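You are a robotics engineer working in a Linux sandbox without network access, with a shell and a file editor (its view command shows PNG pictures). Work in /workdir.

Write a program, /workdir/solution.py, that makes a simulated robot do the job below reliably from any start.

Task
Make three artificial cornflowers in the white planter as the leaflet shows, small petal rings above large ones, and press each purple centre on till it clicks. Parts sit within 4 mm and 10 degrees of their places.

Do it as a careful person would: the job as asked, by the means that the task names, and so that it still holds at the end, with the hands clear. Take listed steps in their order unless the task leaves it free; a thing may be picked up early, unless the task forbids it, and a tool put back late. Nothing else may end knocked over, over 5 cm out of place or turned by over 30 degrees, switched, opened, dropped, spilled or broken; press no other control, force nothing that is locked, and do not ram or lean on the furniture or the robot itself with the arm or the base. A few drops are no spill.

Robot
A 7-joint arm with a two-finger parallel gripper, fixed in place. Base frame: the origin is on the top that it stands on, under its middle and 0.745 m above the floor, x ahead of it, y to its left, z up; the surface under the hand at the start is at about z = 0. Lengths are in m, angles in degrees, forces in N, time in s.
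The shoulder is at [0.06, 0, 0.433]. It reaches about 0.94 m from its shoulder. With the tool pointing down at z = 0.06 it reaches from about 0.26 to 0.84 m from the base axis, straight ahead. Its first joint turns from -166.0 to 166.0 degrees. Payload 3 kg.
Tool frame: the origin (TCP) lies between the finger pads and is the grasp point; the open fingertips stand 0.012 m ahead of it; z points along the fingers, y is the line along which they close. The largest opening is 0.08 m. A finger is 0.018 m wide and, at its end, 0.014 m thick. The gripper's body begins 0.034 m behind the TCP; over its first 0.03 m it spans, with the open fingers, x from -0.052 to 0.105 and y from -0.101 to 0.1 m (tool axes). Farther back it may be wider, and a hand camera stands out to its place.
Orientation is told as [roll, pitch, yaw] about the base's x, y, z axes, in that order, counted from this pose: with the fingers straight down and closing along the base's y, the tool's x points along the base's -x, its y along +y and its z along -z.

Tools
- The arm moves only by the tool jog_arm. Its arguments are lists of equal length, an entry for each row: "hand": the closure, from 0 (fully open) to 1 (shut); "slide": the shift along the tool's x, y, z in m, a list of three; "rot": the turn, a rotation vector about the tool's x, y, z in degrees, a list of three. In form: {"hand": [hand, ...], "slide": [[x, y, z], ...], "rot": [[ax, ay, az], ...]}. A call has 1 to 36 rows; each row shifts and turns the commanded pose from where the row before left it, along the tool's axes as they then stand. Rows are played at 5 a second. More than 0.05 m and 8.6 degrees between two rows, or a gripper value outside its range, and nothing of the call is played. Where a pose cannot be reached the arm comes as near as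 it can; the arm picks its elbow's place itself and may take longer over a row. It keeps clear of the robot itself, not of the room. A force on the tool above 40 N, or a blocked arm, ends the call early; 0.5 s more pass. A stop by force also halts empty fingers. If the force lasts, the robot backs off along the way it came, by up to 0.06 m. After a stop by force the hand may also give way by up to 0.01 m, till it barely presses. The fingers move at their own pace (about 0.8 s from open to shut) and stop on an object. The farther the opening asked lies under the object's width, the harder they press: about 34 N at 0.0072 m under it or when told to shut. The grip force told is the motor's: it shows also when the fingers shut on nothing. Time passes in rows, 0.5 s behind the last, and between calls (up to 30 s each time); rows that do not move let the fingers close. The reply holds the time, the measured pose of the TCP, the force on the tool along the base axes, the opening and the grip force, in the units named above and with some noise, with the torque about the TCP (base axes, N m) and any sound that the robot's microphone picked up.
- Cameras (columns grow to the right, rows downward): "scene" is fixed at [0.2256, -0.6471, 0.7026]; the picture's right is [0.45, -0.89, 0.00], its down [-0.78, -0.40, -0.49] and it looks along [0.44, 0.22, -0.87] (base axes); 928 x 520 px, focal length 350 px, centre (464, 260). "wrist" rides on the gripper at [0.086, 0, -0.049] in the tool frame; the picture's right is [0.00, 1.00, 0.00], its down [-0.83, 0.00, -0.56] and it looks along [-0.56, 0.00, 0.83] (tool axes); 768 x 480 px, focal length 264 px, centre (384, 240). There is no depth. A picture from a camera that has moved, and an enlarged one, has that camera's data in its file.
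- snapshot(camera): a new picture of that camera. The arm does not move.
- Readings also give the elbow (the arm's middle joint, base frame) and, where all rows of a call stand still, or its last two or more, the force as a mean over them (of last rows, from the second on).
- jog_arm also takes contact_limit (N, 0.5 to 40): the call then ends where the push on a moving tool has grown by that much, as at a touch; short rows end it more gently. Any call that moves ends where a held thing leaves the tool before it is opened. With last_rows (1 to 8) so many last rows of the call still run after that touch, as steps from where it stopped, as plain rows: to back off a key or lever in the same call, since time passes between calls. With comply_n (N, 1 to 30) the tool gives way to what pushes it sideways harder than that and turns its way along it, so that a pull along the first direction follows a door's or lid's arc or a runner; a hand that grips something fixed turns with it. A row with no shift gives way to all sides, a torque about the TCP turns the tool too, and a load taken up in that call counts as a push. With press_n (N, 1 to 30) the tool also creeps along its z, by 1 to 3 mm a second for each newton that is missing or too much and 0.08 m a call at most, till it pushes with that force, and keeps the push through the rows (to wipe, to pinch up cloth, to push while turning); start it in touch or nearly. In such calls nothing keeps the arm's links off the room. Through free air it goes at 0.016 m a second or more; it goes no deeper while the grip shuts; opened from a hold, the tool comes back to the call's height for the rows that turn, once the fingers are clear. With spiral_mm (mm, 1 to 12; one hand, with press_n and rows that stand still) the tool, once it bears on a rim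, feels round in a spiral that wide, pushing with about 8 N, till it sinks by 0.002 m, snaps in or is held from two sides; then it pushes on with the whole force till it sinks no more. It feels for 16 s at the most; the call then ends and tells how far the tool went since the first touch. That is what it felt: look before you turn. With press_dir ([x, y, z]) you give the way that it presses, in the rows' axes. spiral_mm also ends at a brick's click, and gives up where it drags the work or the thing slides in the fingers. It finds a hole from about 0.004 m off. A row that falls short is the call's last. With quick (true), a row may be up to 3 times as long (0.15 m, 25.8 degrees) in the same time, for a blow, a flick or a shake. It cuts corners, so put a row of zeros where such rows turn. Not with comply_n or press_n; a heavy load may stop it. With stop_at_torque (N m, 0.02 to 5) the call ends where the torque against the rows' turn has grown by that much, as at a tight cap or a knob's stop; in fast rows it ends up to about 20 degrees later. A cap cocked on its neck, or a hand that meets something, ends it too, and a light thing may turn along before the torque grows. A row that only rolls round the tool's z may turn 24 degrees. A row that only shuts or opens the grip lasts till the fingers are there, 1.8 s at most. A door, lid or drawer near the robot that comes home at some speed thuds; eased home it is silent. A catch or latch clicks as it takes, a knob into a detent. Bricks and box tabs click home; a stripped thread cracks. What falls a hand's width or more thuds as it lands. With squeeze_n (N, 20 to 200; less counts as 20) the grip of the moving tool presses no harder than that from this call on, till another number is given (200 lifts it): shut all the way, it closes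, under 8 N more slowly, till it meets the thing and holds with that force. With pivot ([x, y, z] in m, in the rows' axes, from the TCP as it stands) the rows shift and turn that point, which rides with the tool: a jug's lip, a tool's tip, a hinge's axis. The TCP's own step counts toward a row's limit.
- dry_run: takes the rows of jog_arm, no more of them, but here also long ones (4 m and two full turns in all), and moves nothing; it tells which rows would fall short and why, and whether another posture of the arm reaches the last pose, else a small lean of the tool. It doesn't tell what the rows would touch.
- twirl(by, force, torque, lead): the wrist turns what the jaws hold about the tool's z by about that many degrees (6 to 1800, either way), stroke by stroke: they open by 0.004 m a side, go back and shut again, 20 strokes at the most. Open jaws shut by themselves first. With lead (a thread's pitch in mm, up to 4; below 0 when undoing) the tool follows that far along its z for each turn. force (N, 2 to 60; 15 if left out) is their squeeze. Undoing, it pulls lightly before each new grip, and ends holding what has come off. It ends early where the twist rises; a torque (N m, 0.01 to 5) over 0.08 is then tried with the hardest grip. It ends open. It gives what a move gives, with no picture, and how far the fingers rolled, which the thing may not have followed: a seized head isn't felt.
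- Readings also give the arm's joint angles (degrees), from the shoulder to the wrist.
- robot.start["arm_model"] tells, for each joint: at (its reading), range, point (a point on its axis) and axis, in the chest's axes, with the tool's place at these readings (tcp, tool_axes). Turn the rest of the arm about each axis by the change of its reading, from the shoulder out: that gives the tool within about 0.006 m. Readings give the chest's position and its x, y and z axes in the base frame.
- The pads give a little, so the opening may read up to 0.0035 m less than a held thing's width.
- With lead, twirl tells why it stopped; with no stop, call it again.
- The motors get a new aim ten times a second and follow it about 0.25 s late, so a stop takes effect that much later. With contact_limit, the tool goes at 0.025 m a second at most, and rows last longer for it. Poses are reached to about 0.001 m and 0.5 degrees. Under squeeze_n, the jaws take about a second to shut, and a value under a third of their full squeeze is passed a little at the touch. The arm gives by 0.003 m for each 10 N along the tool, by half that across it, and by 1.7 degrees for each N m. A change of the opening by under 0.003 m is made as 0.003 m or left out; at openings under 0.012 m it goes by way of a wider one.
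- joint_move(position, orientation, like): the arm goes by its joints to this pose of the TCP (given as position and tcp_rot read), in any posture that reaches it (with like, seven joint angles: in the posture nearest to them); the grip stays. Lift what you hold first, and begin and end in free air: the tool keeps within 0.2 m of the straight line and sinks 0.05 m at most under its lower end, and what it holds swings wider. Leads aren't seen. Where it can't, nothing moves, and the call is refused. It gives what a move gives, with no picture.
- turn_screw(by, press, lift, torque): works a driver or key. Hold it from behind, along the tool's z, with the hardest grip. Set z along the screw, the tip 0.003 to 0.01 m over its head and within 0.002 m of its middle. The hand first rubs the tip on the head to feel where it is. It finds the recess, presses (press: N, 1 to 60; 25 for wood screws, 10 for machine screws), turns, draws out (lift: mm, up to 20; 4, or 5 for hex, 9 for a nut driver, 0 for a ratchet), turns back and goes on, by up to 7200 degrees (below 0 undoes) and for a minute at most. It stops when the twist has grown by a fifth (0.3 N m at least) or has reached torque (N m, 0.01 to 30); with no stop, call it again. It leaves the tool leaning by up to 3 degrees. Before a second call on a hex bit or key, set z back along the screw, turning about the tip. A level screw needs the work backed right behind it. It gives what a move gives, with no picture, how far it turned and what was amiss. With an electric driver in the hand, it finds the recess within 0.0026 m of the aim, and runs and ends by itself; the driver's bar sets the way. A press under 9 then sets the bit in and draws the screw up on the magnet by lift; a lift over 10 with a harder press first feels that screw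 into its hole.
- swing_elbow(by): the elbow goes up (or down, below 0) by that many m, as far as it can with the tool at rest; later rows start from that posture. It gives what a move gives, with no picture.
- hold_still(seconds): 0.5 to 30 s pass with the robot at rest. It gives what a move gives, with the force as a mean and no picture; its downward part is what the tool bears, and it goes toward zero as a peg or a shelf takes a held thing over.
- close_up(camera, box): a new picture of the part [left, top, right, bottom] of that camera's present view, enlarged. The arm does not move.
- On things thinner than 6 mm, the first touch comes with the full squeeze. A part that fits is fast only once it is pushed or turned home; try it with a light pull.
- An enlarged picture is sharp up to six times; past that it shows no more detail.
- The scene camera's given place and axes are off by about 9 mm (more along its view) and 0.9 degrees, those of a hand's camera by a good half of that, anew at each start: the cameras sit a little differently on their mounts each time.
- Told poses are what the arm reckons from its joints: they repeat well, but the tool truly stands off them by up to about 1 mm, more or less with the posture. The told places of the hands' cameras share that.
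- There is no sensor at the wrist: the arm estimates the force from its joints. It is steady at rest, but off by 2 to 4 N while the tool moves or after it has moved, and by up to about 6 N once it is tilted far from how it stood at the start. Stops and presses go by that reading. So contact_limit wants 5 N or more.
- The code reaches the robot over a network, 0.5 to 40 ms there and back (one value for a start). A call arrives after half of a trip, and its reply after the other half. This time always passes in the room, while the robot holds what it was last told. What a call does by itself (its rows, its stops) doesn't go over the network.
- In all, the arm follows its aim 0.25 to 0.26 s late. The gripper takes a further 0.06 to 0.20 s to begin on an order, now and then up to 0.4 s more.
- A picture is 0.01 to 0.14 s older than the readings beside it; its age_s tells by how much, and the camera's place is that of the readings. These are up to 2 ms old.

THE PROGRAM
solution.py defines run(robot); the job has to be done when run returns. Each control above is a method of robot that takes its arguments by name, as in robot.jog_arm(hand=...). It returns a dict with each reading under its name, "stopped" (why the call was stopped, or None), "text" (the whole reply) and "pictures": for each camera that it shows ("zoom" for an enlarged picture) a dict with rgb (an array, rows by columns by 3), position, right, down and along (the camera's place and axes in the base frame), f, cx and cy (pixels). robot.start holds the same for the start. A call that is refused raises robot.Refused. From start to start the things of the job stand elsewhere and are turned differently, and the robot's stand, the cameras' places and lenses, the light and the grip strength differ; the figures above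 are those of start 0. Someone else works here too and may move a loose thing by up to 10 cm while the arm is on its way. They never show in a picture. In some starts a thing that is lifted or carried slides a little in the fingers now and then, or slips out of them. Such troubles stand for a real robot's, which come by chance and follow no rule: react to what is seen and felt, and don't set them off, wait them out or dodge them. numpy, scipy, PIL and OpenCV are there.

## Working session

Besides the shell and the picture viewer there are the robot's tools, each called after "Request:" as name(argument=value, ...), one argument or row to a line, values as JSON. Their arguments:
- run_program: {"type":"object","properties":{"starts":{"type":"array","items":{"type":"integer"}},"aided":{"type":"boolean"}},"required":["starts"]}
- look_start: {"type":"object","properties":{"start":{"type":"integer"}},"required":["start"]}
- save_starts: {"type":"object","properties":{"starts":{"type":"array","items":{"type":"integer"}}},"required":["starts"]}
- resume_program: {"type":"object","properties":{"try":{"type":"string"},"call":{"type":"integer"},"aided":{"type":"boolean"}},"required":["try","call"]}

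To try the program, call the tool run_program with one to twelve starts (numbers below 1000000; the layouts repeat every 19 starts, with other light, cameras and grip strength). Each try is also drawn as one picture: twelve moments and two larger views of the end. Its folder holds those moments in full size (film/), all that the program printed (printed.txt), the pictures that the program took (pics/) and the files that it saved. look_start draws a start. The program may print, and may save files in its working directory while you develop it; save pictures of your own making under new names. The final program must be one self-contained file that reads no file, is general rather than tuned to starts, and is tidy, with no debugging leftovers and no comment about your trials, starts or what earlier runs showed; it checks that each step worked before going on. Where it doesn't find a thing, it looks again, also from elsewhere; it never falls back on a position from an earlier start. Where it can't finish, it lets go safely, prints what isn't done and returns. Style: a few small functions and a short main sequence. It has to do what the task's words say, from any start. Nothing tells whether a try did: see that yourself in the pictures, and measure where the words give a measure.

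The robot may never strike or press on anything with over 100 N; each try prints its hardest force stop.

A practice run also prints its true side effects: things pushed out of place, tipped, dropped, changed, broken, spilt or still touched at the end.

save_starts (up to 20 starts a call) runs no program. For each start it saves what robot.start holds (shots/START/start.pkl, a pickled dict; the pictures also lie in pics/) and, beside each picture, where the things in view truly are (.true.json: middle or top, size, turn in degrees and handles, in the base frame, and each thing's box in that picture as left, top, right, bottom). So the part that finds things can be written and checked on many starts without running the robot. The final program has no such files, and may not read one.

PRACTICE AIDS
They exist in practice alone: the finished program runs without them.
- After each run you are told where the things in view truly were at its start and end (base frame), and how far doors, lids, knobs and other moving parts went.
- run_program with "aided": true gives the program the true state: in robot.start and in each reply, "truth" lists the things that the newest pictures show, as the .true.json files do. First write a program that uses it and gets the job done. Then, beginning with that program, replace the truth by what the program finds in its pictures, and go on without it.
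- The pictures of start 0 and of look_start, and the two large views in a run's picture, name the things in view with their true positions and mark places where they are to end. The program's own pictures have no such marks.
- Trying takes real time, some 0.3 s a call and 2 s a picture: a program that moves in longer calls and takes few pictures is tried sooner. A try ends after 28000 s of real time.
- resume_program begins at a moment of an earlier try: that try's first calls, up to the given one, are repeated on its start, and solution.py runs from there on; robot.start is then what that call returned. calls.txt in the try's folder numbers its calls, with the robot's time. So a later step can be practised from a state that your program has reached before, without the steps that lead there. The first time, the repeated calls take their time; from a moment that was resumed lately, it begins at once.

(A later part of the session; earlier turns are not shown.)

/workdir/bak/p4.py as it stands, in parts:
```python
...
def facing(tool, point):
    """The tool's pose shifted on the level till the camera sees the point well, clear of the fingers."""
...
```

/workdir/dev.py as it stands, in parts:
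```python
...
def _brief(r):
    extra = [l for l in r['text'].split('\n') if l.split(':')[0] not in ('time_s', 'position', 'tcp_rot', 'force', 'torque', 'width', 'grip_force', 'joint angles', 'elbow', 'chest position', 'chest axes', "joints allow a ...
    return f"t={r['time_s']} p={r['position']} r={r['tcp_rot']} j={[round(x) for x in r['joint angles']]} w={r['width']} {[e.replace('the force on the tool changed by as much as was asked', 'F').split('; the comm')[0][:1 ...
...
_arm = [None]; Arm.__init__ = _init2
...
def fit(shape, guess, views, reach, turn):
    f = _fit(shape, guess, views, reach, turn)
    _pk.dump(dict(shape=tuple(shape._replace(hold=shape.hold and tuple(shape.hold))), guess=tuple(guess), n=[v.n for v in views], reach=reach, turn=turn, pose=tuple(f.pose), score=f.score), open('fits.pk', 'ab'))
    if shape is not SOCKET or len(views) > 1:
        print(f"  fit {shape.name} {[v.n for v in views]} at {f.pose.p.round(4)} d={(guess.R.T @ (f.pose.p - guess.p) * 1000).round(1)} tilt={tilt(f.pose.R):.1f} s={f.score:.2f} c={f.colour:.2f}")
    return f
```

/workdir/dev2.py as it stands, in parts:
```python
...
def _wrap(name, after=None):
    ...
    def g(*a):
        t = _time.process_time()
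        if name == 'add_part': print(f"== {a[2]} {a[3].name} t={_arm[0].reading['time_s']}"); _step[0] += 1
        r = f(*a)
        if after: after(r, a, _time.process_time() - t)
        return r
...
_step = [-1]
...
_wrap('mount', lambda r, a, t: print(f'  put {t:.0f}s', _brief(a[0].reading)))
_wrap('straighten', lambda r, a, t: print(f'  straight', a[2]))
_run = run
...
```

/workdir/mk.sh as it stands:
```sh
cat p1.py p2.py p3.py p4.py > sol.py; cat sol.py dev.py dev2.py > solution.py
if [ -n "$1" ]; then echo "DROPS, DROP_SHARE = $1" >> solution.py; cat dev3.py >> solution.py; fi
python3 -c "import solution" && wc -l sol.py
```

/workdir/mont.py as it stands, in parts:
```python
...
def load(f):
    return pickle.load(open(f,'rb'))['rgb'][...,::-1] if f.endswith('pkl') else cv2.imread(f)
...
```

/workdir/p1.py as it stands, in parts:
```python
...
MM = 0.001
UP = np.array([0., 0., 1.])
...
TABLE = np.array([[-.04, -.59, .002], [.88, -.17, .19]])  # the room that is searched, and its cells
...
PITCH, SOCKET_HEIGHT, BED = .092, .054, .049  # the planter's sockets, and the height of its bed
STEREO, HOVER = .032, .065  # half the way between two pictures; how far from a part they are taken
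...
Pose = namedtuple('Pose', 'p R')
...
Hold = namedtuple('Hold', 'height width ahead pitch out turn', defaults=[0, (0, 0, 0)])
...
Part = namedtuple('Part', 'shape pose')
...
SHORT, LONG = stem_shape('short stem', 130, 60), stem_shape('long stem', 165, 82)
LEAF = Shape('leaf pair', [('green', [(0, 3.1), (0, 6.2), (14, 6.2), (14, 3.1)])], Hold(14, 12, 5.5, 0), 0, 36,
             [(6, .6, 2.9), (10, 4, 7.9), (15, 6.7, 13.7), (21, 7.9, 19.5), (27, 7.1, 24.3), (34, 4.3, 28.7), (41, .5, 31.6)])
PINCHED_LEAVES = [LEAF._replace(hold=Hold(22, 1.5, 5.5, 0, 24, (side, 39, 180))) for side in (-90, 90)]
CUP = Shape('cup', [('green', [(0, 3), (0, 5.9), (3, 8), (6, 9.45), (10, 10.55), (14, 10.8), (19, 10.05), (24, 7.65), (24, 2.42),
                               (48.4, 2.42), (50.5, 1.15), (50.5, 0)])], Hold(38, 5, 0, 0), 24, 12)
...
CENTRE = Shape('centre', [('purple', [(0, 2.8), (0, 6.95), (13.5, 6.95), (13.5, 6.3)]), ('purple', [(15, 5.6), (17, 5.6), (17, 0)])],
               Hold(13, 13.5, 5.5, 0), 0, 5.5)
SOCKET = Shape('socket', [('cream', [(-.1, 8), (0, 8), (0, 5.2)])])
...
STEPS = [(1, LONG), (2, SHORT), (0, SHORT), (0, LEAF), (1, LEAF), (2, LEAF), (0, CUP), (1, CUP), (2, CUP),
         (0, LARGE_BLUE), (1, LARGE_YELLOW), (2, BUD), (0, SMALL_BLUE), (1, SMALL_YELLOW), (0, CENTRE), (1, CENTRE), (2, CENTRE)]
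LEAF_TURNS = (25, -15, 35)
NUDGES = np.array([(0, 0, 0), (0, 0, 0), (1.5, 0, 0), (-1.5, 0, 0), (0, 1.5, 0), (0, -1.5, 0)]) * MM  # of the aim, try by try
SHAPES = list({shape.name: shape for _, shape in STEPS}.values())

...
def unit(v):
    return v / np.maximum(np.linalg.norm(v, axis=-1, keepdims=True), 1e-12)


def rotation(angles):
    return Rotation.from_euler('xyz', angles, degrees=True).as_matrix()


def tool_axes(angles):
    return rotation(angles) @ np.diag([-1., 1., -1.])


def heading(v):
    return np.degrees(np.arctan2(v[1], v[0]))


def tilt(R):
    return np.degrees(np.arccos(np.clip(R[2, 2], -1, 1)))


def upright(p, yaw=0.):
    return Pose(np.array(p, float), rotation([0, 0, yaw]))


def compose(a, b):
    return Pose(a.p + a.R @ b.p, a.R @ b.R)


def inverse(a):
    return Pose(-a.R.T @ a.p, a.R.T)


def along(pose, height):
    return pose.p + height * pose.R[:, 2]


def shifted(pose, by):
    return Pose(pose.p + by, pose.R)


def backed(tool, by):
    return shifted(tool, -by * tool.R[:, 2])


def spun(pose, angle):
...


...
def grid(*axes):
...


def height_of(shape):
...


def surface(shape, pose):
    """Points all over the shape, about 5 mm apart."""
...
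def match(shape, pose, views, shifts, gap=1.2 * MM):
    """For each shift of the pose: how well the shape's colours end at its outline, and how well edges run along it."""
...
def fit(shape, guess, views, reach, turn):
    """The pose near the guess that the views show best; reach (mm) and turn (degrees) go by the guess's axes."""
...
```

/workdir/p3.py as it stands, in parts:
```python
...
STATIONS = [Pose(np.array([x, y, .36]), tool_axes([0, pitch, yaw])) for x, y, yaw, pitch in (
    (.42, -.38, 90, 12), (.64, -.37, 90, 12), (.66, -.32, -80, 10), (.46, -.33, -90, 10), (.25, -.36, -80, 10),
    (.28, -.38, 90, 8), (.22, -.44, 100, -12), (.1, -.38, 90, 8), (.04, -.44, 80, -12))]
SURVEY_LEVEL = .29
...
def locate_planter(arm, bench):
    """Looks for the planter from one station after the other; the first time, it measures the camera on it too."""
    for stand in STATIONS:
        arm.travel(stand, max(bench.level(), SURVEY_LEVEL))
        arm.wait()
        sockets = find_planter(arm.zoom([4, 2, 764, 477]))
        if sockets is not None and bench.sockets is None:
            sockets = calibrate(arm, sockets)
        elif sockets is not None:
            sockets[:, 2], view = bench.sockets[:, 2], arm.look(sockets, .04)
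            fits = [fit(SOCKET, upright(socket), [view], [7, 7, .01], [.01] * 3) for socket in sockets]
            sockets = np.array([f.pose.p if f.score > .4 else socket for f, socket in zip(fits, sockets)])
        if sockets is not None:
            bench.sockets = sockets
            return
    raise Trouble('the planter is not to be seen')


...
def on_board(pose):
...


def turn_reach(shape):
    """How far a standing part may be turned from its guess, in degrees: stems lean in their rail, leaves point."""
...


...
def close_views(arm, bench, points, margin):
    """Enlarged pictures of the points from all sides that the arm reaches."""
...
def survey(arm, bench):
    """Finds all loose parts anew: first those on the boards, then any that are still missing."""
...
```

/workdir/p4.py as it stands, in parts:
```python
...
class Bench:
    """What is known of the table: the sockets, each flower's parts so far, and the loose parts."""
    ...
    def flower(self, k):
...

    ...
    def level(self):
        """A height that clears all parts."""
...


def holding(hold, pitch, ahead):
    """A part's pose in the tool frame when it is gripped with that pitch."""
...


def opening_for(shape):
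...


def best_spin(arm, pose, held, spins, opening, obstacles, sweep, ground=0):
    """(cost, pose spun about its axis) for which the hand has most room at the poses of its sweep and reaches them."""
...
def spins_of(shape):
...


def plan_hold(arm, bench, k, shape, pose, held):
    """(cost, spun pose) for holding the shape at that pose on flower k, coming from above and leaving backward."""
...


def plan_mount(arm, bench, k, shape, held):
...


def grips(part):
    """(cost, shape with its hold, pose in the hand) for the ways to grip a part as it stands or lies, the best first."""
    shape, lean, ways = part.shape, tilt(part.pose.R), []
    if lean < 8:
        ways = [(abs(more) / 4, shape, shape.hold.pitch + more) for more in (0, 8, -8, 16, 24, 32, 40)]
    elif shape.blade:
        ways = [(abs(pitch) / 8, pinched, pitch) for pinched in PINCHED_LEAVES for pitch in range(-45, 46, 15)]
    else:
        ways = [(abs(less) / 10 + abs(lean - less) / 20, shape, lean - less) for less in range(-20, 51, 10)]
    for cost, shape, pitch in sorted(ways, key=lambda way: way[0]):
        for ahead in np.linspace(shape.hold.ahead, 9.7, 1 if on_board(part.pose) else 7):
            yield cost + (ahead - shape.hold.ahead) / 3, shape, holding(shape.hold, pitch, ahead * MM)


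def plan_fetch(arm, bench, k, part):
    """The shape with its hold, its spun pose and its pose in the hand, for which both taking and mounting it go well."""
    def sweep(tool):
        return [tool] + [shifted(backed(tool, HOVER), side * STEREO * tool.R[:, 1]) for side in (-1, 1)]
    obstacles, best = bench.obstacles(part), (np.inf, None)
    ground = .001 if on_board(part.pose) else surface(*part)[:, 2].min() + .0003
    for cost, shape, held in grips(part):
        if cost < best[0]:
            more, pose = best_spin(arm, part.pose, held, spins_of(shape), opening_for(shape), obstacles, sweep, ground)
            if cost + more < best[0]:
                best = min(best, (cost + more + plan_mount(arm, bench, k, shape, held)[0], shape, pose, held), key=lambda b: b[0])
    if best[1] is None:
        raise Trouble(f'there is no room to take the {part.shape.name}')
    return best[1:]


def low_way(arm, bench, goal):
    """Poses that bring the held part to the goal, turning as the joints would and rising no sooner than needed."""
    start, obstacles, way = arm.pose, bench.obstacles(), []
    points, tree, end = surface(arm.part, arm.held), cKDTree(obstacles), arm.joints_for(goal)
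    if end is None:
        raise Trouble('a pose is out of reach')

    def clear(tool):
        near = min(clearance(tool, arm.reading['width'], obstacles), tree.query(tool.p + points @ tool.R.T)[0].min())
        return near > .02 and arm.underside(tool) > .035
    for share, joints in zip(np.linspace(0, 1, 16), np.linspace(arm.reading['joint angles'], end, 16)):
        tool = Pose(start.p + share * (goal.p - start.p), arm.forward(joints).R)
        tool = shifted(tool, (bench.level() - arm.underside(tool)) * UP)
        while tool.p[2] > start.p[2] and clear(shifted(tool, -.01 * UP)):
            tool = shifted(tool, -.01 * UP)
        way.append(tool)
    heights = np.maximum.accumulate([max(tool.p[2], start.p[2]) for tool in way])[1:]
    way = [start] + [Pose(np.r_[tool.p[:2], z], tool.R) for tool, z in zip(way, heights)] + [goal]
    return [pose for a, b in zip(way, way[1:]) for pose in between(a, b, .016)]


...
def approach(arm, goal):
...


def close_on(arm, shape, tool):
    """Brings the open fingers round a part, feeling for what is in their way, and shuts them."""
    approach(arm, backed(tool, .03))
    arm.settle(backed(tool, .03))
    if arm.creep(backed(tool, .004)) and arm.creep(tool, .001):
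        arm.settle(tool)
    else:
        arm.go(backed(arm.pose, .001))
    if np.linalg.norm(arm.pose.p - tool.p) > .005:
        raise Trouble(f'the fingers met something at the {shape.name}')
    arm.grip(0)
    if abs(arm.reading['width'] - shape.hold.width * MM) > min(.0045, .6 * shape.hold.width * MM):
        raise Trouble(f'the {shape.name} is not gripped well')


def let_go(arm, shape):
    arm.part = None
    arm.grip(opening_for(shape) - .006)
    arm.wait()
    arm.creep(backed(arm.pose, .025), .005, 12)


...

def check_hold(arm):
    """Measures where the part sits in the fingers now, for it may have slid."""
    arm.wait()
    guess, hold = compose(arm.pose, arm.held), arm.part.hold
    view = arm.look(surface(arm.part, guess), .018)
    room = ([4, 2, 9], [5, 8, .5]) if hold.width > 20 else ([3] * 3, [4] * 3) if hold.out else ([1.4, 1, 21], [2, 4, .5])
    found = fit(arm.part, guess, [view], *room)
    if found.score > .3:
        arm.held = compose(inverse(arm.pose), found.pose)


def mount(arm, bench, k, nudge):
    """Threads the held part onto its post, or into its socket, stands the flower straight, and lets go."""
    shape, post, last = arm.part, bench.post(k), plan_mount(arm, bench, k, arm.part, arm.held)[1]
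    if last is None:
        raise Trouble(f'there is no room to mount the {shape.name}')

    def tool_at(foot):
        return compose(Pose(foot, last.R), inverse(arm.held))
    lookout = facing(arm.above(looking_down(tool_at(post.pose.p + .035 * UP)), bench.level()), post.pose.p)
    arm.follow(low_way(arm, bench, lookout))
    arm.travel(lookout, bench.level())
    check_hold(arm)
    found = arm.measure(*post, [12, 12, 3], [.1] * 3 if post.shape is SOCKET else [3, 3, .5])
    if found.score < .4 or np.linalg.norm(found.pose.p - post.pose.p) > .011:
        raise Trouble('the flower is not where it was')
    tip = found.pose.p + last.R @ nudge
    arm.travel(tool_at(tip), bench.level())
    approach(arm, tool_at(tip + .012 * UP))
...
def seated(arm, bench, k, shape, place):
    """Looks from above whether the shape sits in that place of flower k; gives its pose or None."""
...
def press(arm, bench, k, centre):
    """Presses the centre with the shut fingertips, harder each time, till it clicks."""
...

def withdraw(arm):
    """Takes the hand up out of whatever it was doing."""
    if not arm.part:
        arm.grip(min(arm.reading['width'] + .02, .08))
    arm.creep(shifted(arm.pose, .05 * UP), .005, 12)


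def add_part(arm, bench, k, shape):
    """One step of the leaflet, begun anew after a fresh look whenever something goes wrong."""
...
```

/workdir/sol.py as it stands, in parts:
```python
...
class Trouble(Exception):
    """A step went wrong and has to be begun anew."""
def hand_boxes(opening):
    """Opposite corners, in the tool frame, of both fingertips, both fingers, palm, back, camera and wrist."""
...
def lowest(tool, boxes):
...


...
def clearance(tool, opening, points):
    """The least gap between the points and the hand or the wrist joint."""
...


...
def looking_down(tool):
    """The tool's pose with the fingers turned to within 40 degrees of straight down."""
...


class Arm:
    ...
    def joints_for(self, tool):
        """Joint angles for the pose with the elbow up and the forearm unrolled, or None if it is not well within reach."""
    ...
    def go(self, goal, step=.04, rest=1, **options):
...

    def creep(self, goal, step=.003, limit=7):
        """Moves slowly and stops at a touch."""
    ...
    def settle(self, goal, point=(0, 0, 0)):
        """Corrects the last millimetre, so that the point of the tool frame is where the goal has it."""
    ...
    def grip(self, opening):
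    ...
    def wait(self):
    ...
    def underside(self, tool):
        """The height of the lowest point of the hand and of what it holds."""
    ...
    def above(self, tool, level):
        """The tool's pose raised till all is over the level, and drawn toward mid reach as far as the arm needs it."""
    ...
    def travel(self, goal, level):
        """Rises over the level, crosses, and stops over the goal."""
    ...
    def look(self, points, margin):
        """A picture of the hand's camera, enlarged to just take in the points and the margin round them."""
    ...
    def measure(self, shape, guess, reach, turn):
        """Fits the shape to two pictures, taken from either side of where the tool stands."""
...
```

```bash
cd /workdir && python3 - <<'E'
def sub(f,a,b):
    s=open(f).read(); assert s.count(a)==1,(f,a,s.count(a)); open(f,'w').write(s.replace(a,b))
def cut(f,a,b,new):
    s=open(f).read(); i=s.index(a); j=s.index(b,i) if b else len(s); open(f,'w').write(s[:i]+new+s[j:])
sub('p1.py',"NUDGES = np.array([(0, 0, 0), (0, 0, 0), (1.5, 0, 0), (-1.5, 0, 0), (0, 1.5, 0), (0, -1.5, 0)]) * MM  # of the aim, try by try\n",
 "# How far beside the measured post the hand aims, each time that a part has not gone on.\nNUDGES = np.array([(0, 0, 0), (0, 0, 0), (1.5, 0, 0), (-1.5, 0, 0), (0, 1.5, 0), (0, -1.5, 0), (3, 0, 0), (-3, 0, 0)]) * MM\n")
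sub('p1.py',"PINCHED_LEAVES = [LEAF._replace(hold=Hold(22, 1.5, 5.5, 0, 24, (side, 39, 180))) for side in (-90, 90)]\n","")
cut('p3.py',"        elif sockets is not None:\n","        if sockets is not None:\n            bench.sockets = sockets",'''        elif sockets is not None:
            sockets[:, 2], view = bench.sockets[:, 2], arm.look(sockets, .04)
            fits = [fit(SOCKET, upright(socket), [view], [7, 7, .01], [.01] * 3) for socket in sockets]
            sockets = np.array([f.pose.p if f.score > .4 else socket for f, socket in zip(fits, sockets)])
            moved = np.median(np.linalg.norm(sockets - bench.sockets, axis=1)) > .0025
            sockets = sockets.mean(0) + np.outer([-PITCH, 0, PITCH], unit(sockets[2] - sockets[0])) if moved else bench.sockets
''')
cut('p4.py',"def grips(part):","def low_way(",'''def grips(part):
    """(cost, shape with its hold, pose in the hand) for the ways to grip a part as it stands or lies."""
    shape, hold, lean = part.shape, part.shape.hold, tilt(part.pose.R)
    ways = [(abs(more) / 4, hold, hold.pitch + more) for more in (0, 8, -8, 16, 24, 32, 40)] if lean < 8 or shape.blade else []
    if lean > 8 and shape.blade:
        blades = [Hold(22, 1.5, 5.5, 0, 24, (side, 39, 180)) for side in (-90, 90)]
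        ways += [(4 + abs(pitch) / 8, blade, pitch) for blade in blades for pitch in range(-45, 46, 15)]
    elif lean > 8:
        lower = (0, 15, 30) if shape in (SHORT, LONG) else (0,)
        ways = [(abs(less) / 10 + abs(lean - less) / 20 + down / 15 + (side < 0), hold._replace(height=hold.height - down), side * (lean - less))
                for less in range(-40, 51, 10) for down in lower for side in (1, -1)]
    for cost, hold, pitch in sorted(ways):
        for ahead in np.linspace(hold.ahead, 9.7, 1 if on_board(part.pose) else 7):
            yield cost + (ahead - hold.ahead) / 3, shape._replace(hold=hold), holding(hold, pitch, ahead * MM)


def plan_fetch(arm, bench, k, part):
    """The shape with its hold, its spun pose and its pose in the hand, for which both taking and mounting it go well."""
    def sweep(tool):
        return [tool] + [shifted(backed(tool, HOVER), side * STEREO * tool.R[:, 1]) for side in (-1, 1)]
    obstacles, best = bench.obstacles(part), (np.inf, None, None, None)
    ground = .001 if on_board(part.pose) else surface(*part)[:, 2].min() + .0003
    for cost, shape, held in grips(part):
        if cost < best[0]:
            more, pose = best_spin(arm, part.pose, held, spins_of(shape), opening_for(shape), obstacles, sweep, ground)
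            if cost + more < best[0]:
                best = min(best, (cost + more + plan_mount(arm, bench, k, shape, held)[0], shape, pose, held), key=lambda b: b[0])
    return best[1:]


def cheapest(arm, options):
    """The cheapest of (cost, tool pose, ...) that the arm reaches, without its cost."""
    for option in sorted(options, key=lambda option: option[0]):
        if arm.joints_for(option[1]) is not None:
            return option[1:]
    raise Trouble('there is no room for the hand')


def plan_grab(arm, bench, part):
    """A tool pose and an opening that get the fingers round a part in any way; an upturned ring goes by its hub."""
    points, obstacles, options = surface(*part), bench.obstacles(part), []
    upturned = part.shape.hold.width > 20 and tilt(part.pose.R) > 135
    middle = along(part.pose, 0 if upturned else .4 * height_of(part.shape))
    bottom = middle[2] - .0032 if upturned else points[:, 2].min() + .0008
    for yaw, pitch in grid(range(0, 360, 15), (-45, 45) if upturned else range(-45, 61, 15)):
        tool = backed(Pose(middle, tool_axes([0, pitch, yaw])), .009)
        tool = shifted(tool, (bottom - lowest(tool, hand_boxes(0)[:1])) * UP)
        local = (points - tool.p) @ tool.R
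        across = np.r_[0, local[(np.abs(local[:, 0]) < .012) & (local[:, 2] < .014), 1]]
        tool, opening = shifted(tool, (across.min() + across.max()) / 2 * tool.R[:, 1]), np.ptp(across) + .012
        room = min(clearance(backed(tool, back), opening, obstacles) for back in (0, .03, HOVER))
        if opening < .08 and room > .002:
            options.append((max(.015 - room, 0) / .004 + abs(pitch) / 30 + opening / .02, tool, opening))
    return cheapest(arm, options)


def plan_set_down(arm, bench):
    """A tool pose that rests the held part on the free table before the planter, no longer upside down."""
    obstacles, options = bench.obstacles(), []
    tree = cKDTree(obstacles)
    for x, y, yaw, pitch in grid([.38, .43, .48], [-.5, -.46], range(0, 360, 30), range(-45, 46, 15)):
        tool = Pose(np.array([x, y, 0]), tool_axes([0, pitch, yaw]))
        tool = shifted(tool, -arm.underside(tool) * UP)
        pose = compose(tool, arm.held)
        points = surface(arm.part, pose)
        if clearance(tool, .08, obstacles) > .015 and points[:, 1].min() > TABLE[0, 1] + .03:
            drop = points[:, 2].min() + .3 * points[:, 2].mean()
            options.append((drop / .004 + max(tilt(pose.R) - 95, 0) / 4 - min(tree.query(points)[0].min(), .1) / .02, tool))
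    return cheapest(arm, options)[0]


def plan_push(arm, bench, k, now, goal):
    """Tool poses at the end and the start of a push on a blade that turns flower k's leaves from now to the goal."""
    others = [surface(*part) for part in bench.flower(k) if part.shape is not LEAF]
    obstacles, blades, options = np.vstack([bench.obstacles(k)] + others), surface(LEAF, goal), []
    for side, swing, pitch in grid((-1, 1), range(-45, 46, 15), (60, 75, 90)):
        push = side * np.sign(now.R[:, 1] @ goal.R[:, 0]) * goal.R[:, 1]
        end = backed(Pose(goal.p + goal.R @ [side * .029, 0, .023] - .04 * push, tool_axes([0, pitch, heading(-push) + swing])), .012)
        for _ in range(12):
            end = shifted(end, min(clearance(end, 0, blades), .01) * push)
        start = shifted(end, -.025 * push)
        room = min(clearance(tool, 0, obstacles) for tool in (end, start, backed(start, .06), shifted(backed(start, .06), .08 * UP)))
        if room > .002:
            options.append((max(.012 - room, 0) / .003 + abs(swing) / 20 + pitch / 30, end, start))
    return cheapest(arm, options)


''')
cut('p4.py',"def close_on(","def check_hold(",'''def close_on(arm, tool):
    """Brings the open fingers to the pose, feeling for what is in their way, shuts them and gives their width."""
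    approach(arm, backed(tool, .03))
    arm.settle(backed(tool, .03))
    if arm.creep(backed(tool, .004)) and arm.creep(tool, .001):
        arm.settle(tool)
    else:
        arm.go(backed(arm.pose, .001))
    if np.linalg.norm(arm.pose.p - tool.p) > .005:
        raise Trouble('the fingers met something')
    arm.grip(0)
    return arm.reading['width']


def lift(arm, bench, part, shape, held, way):
    bench.parts, arm.part, arm.held = [p for p in bench.parts if p is not part], shape, held
    if not arm.creep(shifted(arm.pose, .03 * way), .004, 10):
        raise Trouble(f'the {shape.name} does not come off')


def let_go(arm, opening):
    arm.part = None
    arm.grip(opening)
    arm.wait()
    arm.creep(backed(arm.pose, .025), .005, 12)


def set_down(arm, bench):
    tool = plan_set_down(arm, bench)
    arm.travel(tool, bench.level())
    approach(arm, shifted(tool, .02 * UP))
    arm.creep(shifted(tool, .001 * UP))
    let_go(arm, opening_for(arm.part))


def move_clear(arm, bench, part):
    """Lays a part that cannot be mounted from where it lies on the free table."""
    tool, opening = plan_grab(arm, bench, part)
    arm.grip(opening)
    arm.travel(backed(tool, HOVER), bench.level())
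    approach(arm, backed(tool, HOVER))
    width = close_on(arm, tool)
    shape = part.shape._replace(hold=part.shape.hold._replace(width=max(width / MM, 1.5)))
    lift(arm, bench, part, shape, compose(inverse(arm.pose), part.pose), -tool.R[:, 2])
    arm.go(backed(tool, HOVER), .01)
    arm.part = part.shape if width > .005 else shape
    set_down(arm, bench)


def fetch(arm, bench, k, shape):
    """Takes a part of that shape: a fallen one first, else the one nearest to the planter."""
    parts = [part for part in bench.parts if part.shape is shape]
    if not parts:
        raise Trouble(f'no {shape.name} is to be seen')
    part = min(parts, key=lambda p: on_board(p.pose) + np.linalg.norm(p.pose.p - bench.sockets[1]))
    gripped, guess, held = plan_fetch(arm, bench, k, part)
    if guess is None:
        move_clear(arm, bench, part)
        raise Trouble(f'the {shape.name} lay awkwardly and had to be moved')
    hover, width = backed(compose(guess, inverse(held)), HOVER), gripped.hold.width * MM
    arm.grip(opening_for(gripped))
    arm.travel(hover, bench.level())
    approach(arm, hover)
    room = ([10, 10, 2], turn_reach(shape)) if on_board(guess) else ([5] * 3, [4, 4, 4 if shape.blade else .5])
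    found = arm.measure(shape, guess, *room)
    if found.score < .37:
        raise Trouble(f'the {shape.name} is not where it was')
    if abs(close_on(arm, compose(found.pose, inverse(held))) - width) > min(.0045, .6 * width):
        raise Trouble(f'the {shape.name} is not gripped well')
    x, _, z = compose(inverse(arm.pose), found.pose).p
    lift(arm, bench, part, gripped, Pose(np.array([x, held.p[1], z]), held.R), found.pose.R[:, 2] if on_board(guess) else UP)


''')
cut('p4.py',"    room = ([4, 2, 9], [5, 8, .5])","    def tool_at(foot):",'''    reach, turn = ([4, 2, 9], [5, 8, .5]) if hold.width > 20 else ([4] * 3, [4] * 3) if hold.out else ([1.4, 1, 21], [2, 4, .5])
    stayed, slid = (fit(arm.part, guess, [view], r, turn) for r in (np.minimum(reach, 1.6), reach))
    found = slid if slid.score > stayed.score + .05 else stayed
    if found.score > .3:
        arm.held = compose(inverse(arm.pose), found.pose)


def mount(arm, bench, k, nudge):
    """Threads the held part onto its post, or into its socket, stands the flower straight, and lets go."""
    shape, post, last = arm.part, bench.post(k), plan_mount(arm, bench, k, arm.part, arm.held)[1]
    if last is None:
        set_down(arm, bench)
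        raise Trouble(f'the {shape.name} has to be gripped anew')

''')
sub('p4.py',"""    lookout = facing(arm.above(looking_down(tool_at(post.pose.p + .035 * UP)), bench.level()), post.pose.p)
""","""    lookout = arm.above(looking_down(tool_at(post.pose.p + .035 * UP)), bench.level())
    lookout = arm.above(facing(lookout, post.pose.p), bench.level())
""")
sub('p4.py',"    let_go(arm, shape)\n","    let_go(arm, opening_for(shape) - .006)\n")
cut('p4.py',"def withdraw(",None,'''def add_part(arm, bench, attempt, k, shape):
    """One step of the leaflet; after a trouble it goes on from wherever the part has got to."""
    place = len(bench.stacks[k])
    pose = attempt and not arm.part and seated(arm, bench, k, shape, place)
    if not pose and not arm.part:
        if attempt:
            survey(arm, bench)
        fetch(arm, bench, k, shape)
    if not pose:
        mount(arm, bench, k, NUDGES[attempt])
        pose = seated(arm, bench, k, shape, place)
    if not pose:
        raise Trouble(f'the {shape.name} is not in its place')
    if shape is CENTRE:
        press(arm, bench, k, pose)
    bench.stacks[k].append(shape)


def turn_leaves(arm, bench, attempt):
    """Checks which way all leaves point, and pushes back a pair that has been turned."""
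    seats, turns = [bench.seat(k, 1, LEAF) for k in range(3)], np.arange(-90, 90, 1.5)
    views = close_views(arm, bench, np.vstack([surface(LEAF, seat) for seat in seats]), .02)
    for k, seat in enumerate(seats):
        shifts = grid(*[(-.0015, 0, .0015)] * 2, [0])
        error = turns[np.argmax([sum(match(LEAF, spun(seat, turn), views, shifts, 1.6 * MM)).max() for turn in turns])]
        if abs(error) > 5:
            end, start = plan_push(arm, bench, k, spun(seat, error), spun(seat, error - np.clip(error, -25, 25)))
            arm.grip(0)
            arm.travel(backed(start, .06), bench.level())
            for goal in (backed(start, .06), start):
                approach(arm, goal)
            arm.settle(start)
            for goal in (end, start, backed(start, .06)):
                arm.creep(goal, .002, 10)
            raise Trouble('a pair of leaves had been turned')


def straighten(arm, bench, attempt, k):
    """Checks that flower k stands upright, and if not draws it there by its centre, for stem and cup have play."""
    pose, held = seated(arm, bench, k, CENTRE, len(bench.stacks[k]) - 1), holding(CENTRE.hold, 0, CENTRE.hold.ahead * MM)
    if not pose:
        raise Trouble('a centre is not in its place')
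    if np.linalg.norm(along(pose, .008)[:2] - bench.sockets[k][:2]) > .0018 + .0002 * attempt:
        tool = compose(plan_hold(arm, bench, k, CENTRE, upright(along(pose, .013) - .013 * UP), held)[1], inverse(held))
        arm.grip(opening_for(CENTRE) - .006)
        arm.travel(tool, bench.level())
        close_on(arm, tool)
        arm.creep(Pose(np.r_[bench.sockets[k][:2], tool.p[2]], tool.R), .001)
        let_go(arm, opening_for(CENTRE) - .006)
        raise Trouble('a flower was leaning')


def withdraw(arm):
    """Takes the hand up out of whatever it was doing."""
    if not arm.part:
        arm.grip(min(arm.reading['width'] + .02, .08))
    arm.creep(shifted(arm.pose, .05 * UP), .005, 12)


def persist(arm, bench, step, *args):
    """Does a step till it goes through without trouble, looking for the planter anew before each repeat."""
    for attempt in range(len(NUDGES)):
        try:
            if attempt:
                withdraw(arm)
                locate_planter(arm, bench)
            return step(arm, bench, attempt, *args)
        except Trouble as trouble:
            print(f'Trouble: {trouble}.')
    raise Trouble('a step keeps failing')


def run(robot):
    arm, bench = Arm(robot), Bench()
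    try:
        locate_planter(arm, bench)
        survey(arm, bench)
        for k, shape in STEPS:
            persist(arm, bench, add_part, k, shape)
        persist(arm, bench, turn_leaves)
        for k in range(3):
            persist(arm, bench, straighten, k)
    except Trouble as trouble:
        print(f'Not finished: {trouble}.')
        if arm.part:
            set_down(arm, bench)
    arm.travel(STATIONS[0], SURVEY_LEVEL)
''')
sub('p4.py',"""    arm.part = part.shape if width > .005 else shape
""","")
sub('p4.py',"    let_go(arm, opening_for(arm.part))\n","    let_go(arm, min(np.ptp(surface(arm.part, arm.held)[:, 1]) + .02, .08))\n")
sub('dev2.py',"""if name == 'add_part': print(f"== {a[2]} {a[3].name} t={_arm[0].reading['time_s']}"); _step[0] += 1""","""if name == 'add_part' and not a[2]: print(f"== {a[3]} {a[4].name} t={_arm[0].reading['time_s']}"); _step[0] += 1""")
sub('dev2.py',"print(f'  straight', a[2]))","print(f'  straight', a[3]))\n_wrap('set_down', lambda r, a, t: print('  set down', _brief(a[0].reading)))\n_wrap('plan_grab', lambda r, a, t: print('  grab', r[0].p.round(3), r[0].R[:, 2].round(2), round(r[1], 3)))\n_wrap('plan_push', lambda r, a, t: print('  push', a[2], round(heading(a[3].R[:, 0]) - a[1].yaw()), '->', round(heading(a[4].R[:, 0]) - a[1].yaw()), r[0].p.round(3), r[0].R[:, 2].round(2)))")
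sub('dev.py',"    if shape is not SOCKET or len(views) > 1:","    if (shape is not SOCKET or len(views) > 1) and not (len(views) == 1 and max(reach) == 1.6):")
E
bash mk.sh; cat > t18.py <<'E'
from ov import *
import time
class R: start=pickle.load(open('shots/0/start.pkl','rb'))
arm=Arm(R); b=Bench(); b.sockets,P=pickle.load(open('bench26.pk','rb')); S={s.name:s for s in SHAPES}
b.parts=[Part(S[n],Pose(*p)) for n,p in P]
rs=np.random.RandomState(1)
T={'stem':92,'leaf':85,'cup':97,'large':26,'small':48,'pink':57,'centre':90}
for k,sh in STEPS:
    part=min([p for p in b.parts if p.shape is sh],key=lambda p: np.linalg.norm(p.pose.p - b.sockets[1])); t0=time.time()
    ok=plan_fetch(arm,b,k,part)[1] is not None; b.parts=[p for p in b.parts if p is not part]
    lean=[v for n,v in T.items() if n in sh.name][0]; res=''
    while len(res)<14:
        yaw=rs.uniform(0,360); Rr=rotation([lean,0,yaw]) if sh.blade else rotation([0,lean,yaw])
        xy=part.pose.p[:2]+rs.uniform(0,1)*(b.sockets[k][:2]-part.pose.p[:2])+rs.normal(size=2)*.05
        p=Pose(np.r_[xy,0],Rr); p=shifted(p,(p.p-along(p,height_of(sh)/2))*[1,1,0]); loc=np.abs((np.r_[xy,0]-b.sockets[1])@rotation([0,0,b.yaw()]))
        bed=loc[0]<.14 and loc[1]<.04; p=shifted(p,((.047 if bed else 0)-surface(sh,p)[:,2].min())*UP)
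        if cKDTree(b.obstacles()).query(surface(sh,p))[0].min()<.004 or xy[1]>-.21: continue
        pt=Part(sh,p)
        if plan_fetch(arm,b,k,pt)[1] is not None: r='d'
        else:
            try:
                tool,o=plan_grab(arm,b,pt); arm.part,arm.held=sh,compose(inverse(tool),p); r='s'; plan_set_down(arm,b); r='g'
            except Trouble: r='x' if not arm.part else 's'
            arm.part=None
        res+=r.upper() if bed else r
    print(k,sh.name,ok,res,round(time.time()-t0))
    b.stacks[k].append(sh)
for k in range(3):
    for e in (-40,-12,12,40):
        seat=b.seat(k,1,LEAF)
        try: end,st=plan_push(arm,b,k,spun(seat,e),spun(seat,e-np.clip(e,-25,25))); print(k,e,end.p.round(3),end.R[:,2].round(2),arm.joints_for(end).round())
        except Trouble as t: print(k,e,t)
E
python3 t18.py
```

```text
1154 sol.py
1 long stem True gxgxxxxxggxxDD 31
2 short stem True GgxxgXxxgxXxxg 33
0 short stem True gxggxdgdggdgxG 37
0 leaf pair True gxgxggxggdggXg 26
1 leaf pair True gdXgdggxXgdgdg 19
2 leaf pair True xgggggXgxgggxg 25
0 cup True gddgXdgXgggggg 24
1 cup True gddgddddggddgg 17
2 cup True GdgddggddXgggd 26
0 large blue ring True GddxddXxggxdxd 31
1 large yellow ring True dxddxdxgxgxxgg 40
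2 pink bud ring True xdddXXddXdddxd 22
0 small blue ring True XgddddXXddxdGX 31
1 small yellow ring True ddxdddddxddddX 21
0 centre True xdggdXGXGdXxdg 32
1 centre True ddgdgggxXXdggd 33
2 centre False gddgdxxxggdddd 32
0 -40 [ 0.372 -0.338  0.105] [-0.15  0.95 -0.26] [-60.  62.   2.  82.  22. 107.  14.]
0 -12 [ 0.373 -0.331  0.105] [-0.15  0.95 -0.26] [-59.  61.   2.  84.  22. 106.  14.]
0 12 [ 0.319 -0.353  0.105] [-0.15  0.95 -0.26] [-64.  60.   1.  86.  18. 107.  11.]
0 40 [ 0.327 -0.358  0.105] [-0.39  0.88 -0.26] [-58.  64.   1.  79.   8. 112.   6.]
1 -40 [ 0.451 -0.357  0.128] [ 0.27  0.93 -0.26] [-62.  59.   3.  86.  43.  99.  26.]
1 -12 [ 0.455 -0.352  0.125] [ 0.28  0.96 -0.  ] [-64.  70.   4.  75.  48. 113.  29.]
1 12 [ 0.402 -0.339  0.125] [ 0.02  1.   -0.  ] [-63.  71.   3.  72.  35. 121.  22.]
1 40 [ 0.404 -0.344  0.125] [ 0.02  1.   -0.  ] [-63.  72.   3.  70.  35. 122.  23.]
2 -40 [ 0.554 -0.34   0.106] [ 0.19  0.95 -0.26] [-54.  73.   4.  63.  46. 103.  35.]
2 -12 there is no room for the hand
2 12 [ 0.508 -0.362  0.109] [-0.06  0.86 -0.5 ] [-52.  66.   3.  68.  29.  99.  26.]
2 40 [ 0.518 -0.366  0.109] [-0.28  0.82 -0.5 ] [-48.  77.   2.  46.  21. 113.  22.]
```

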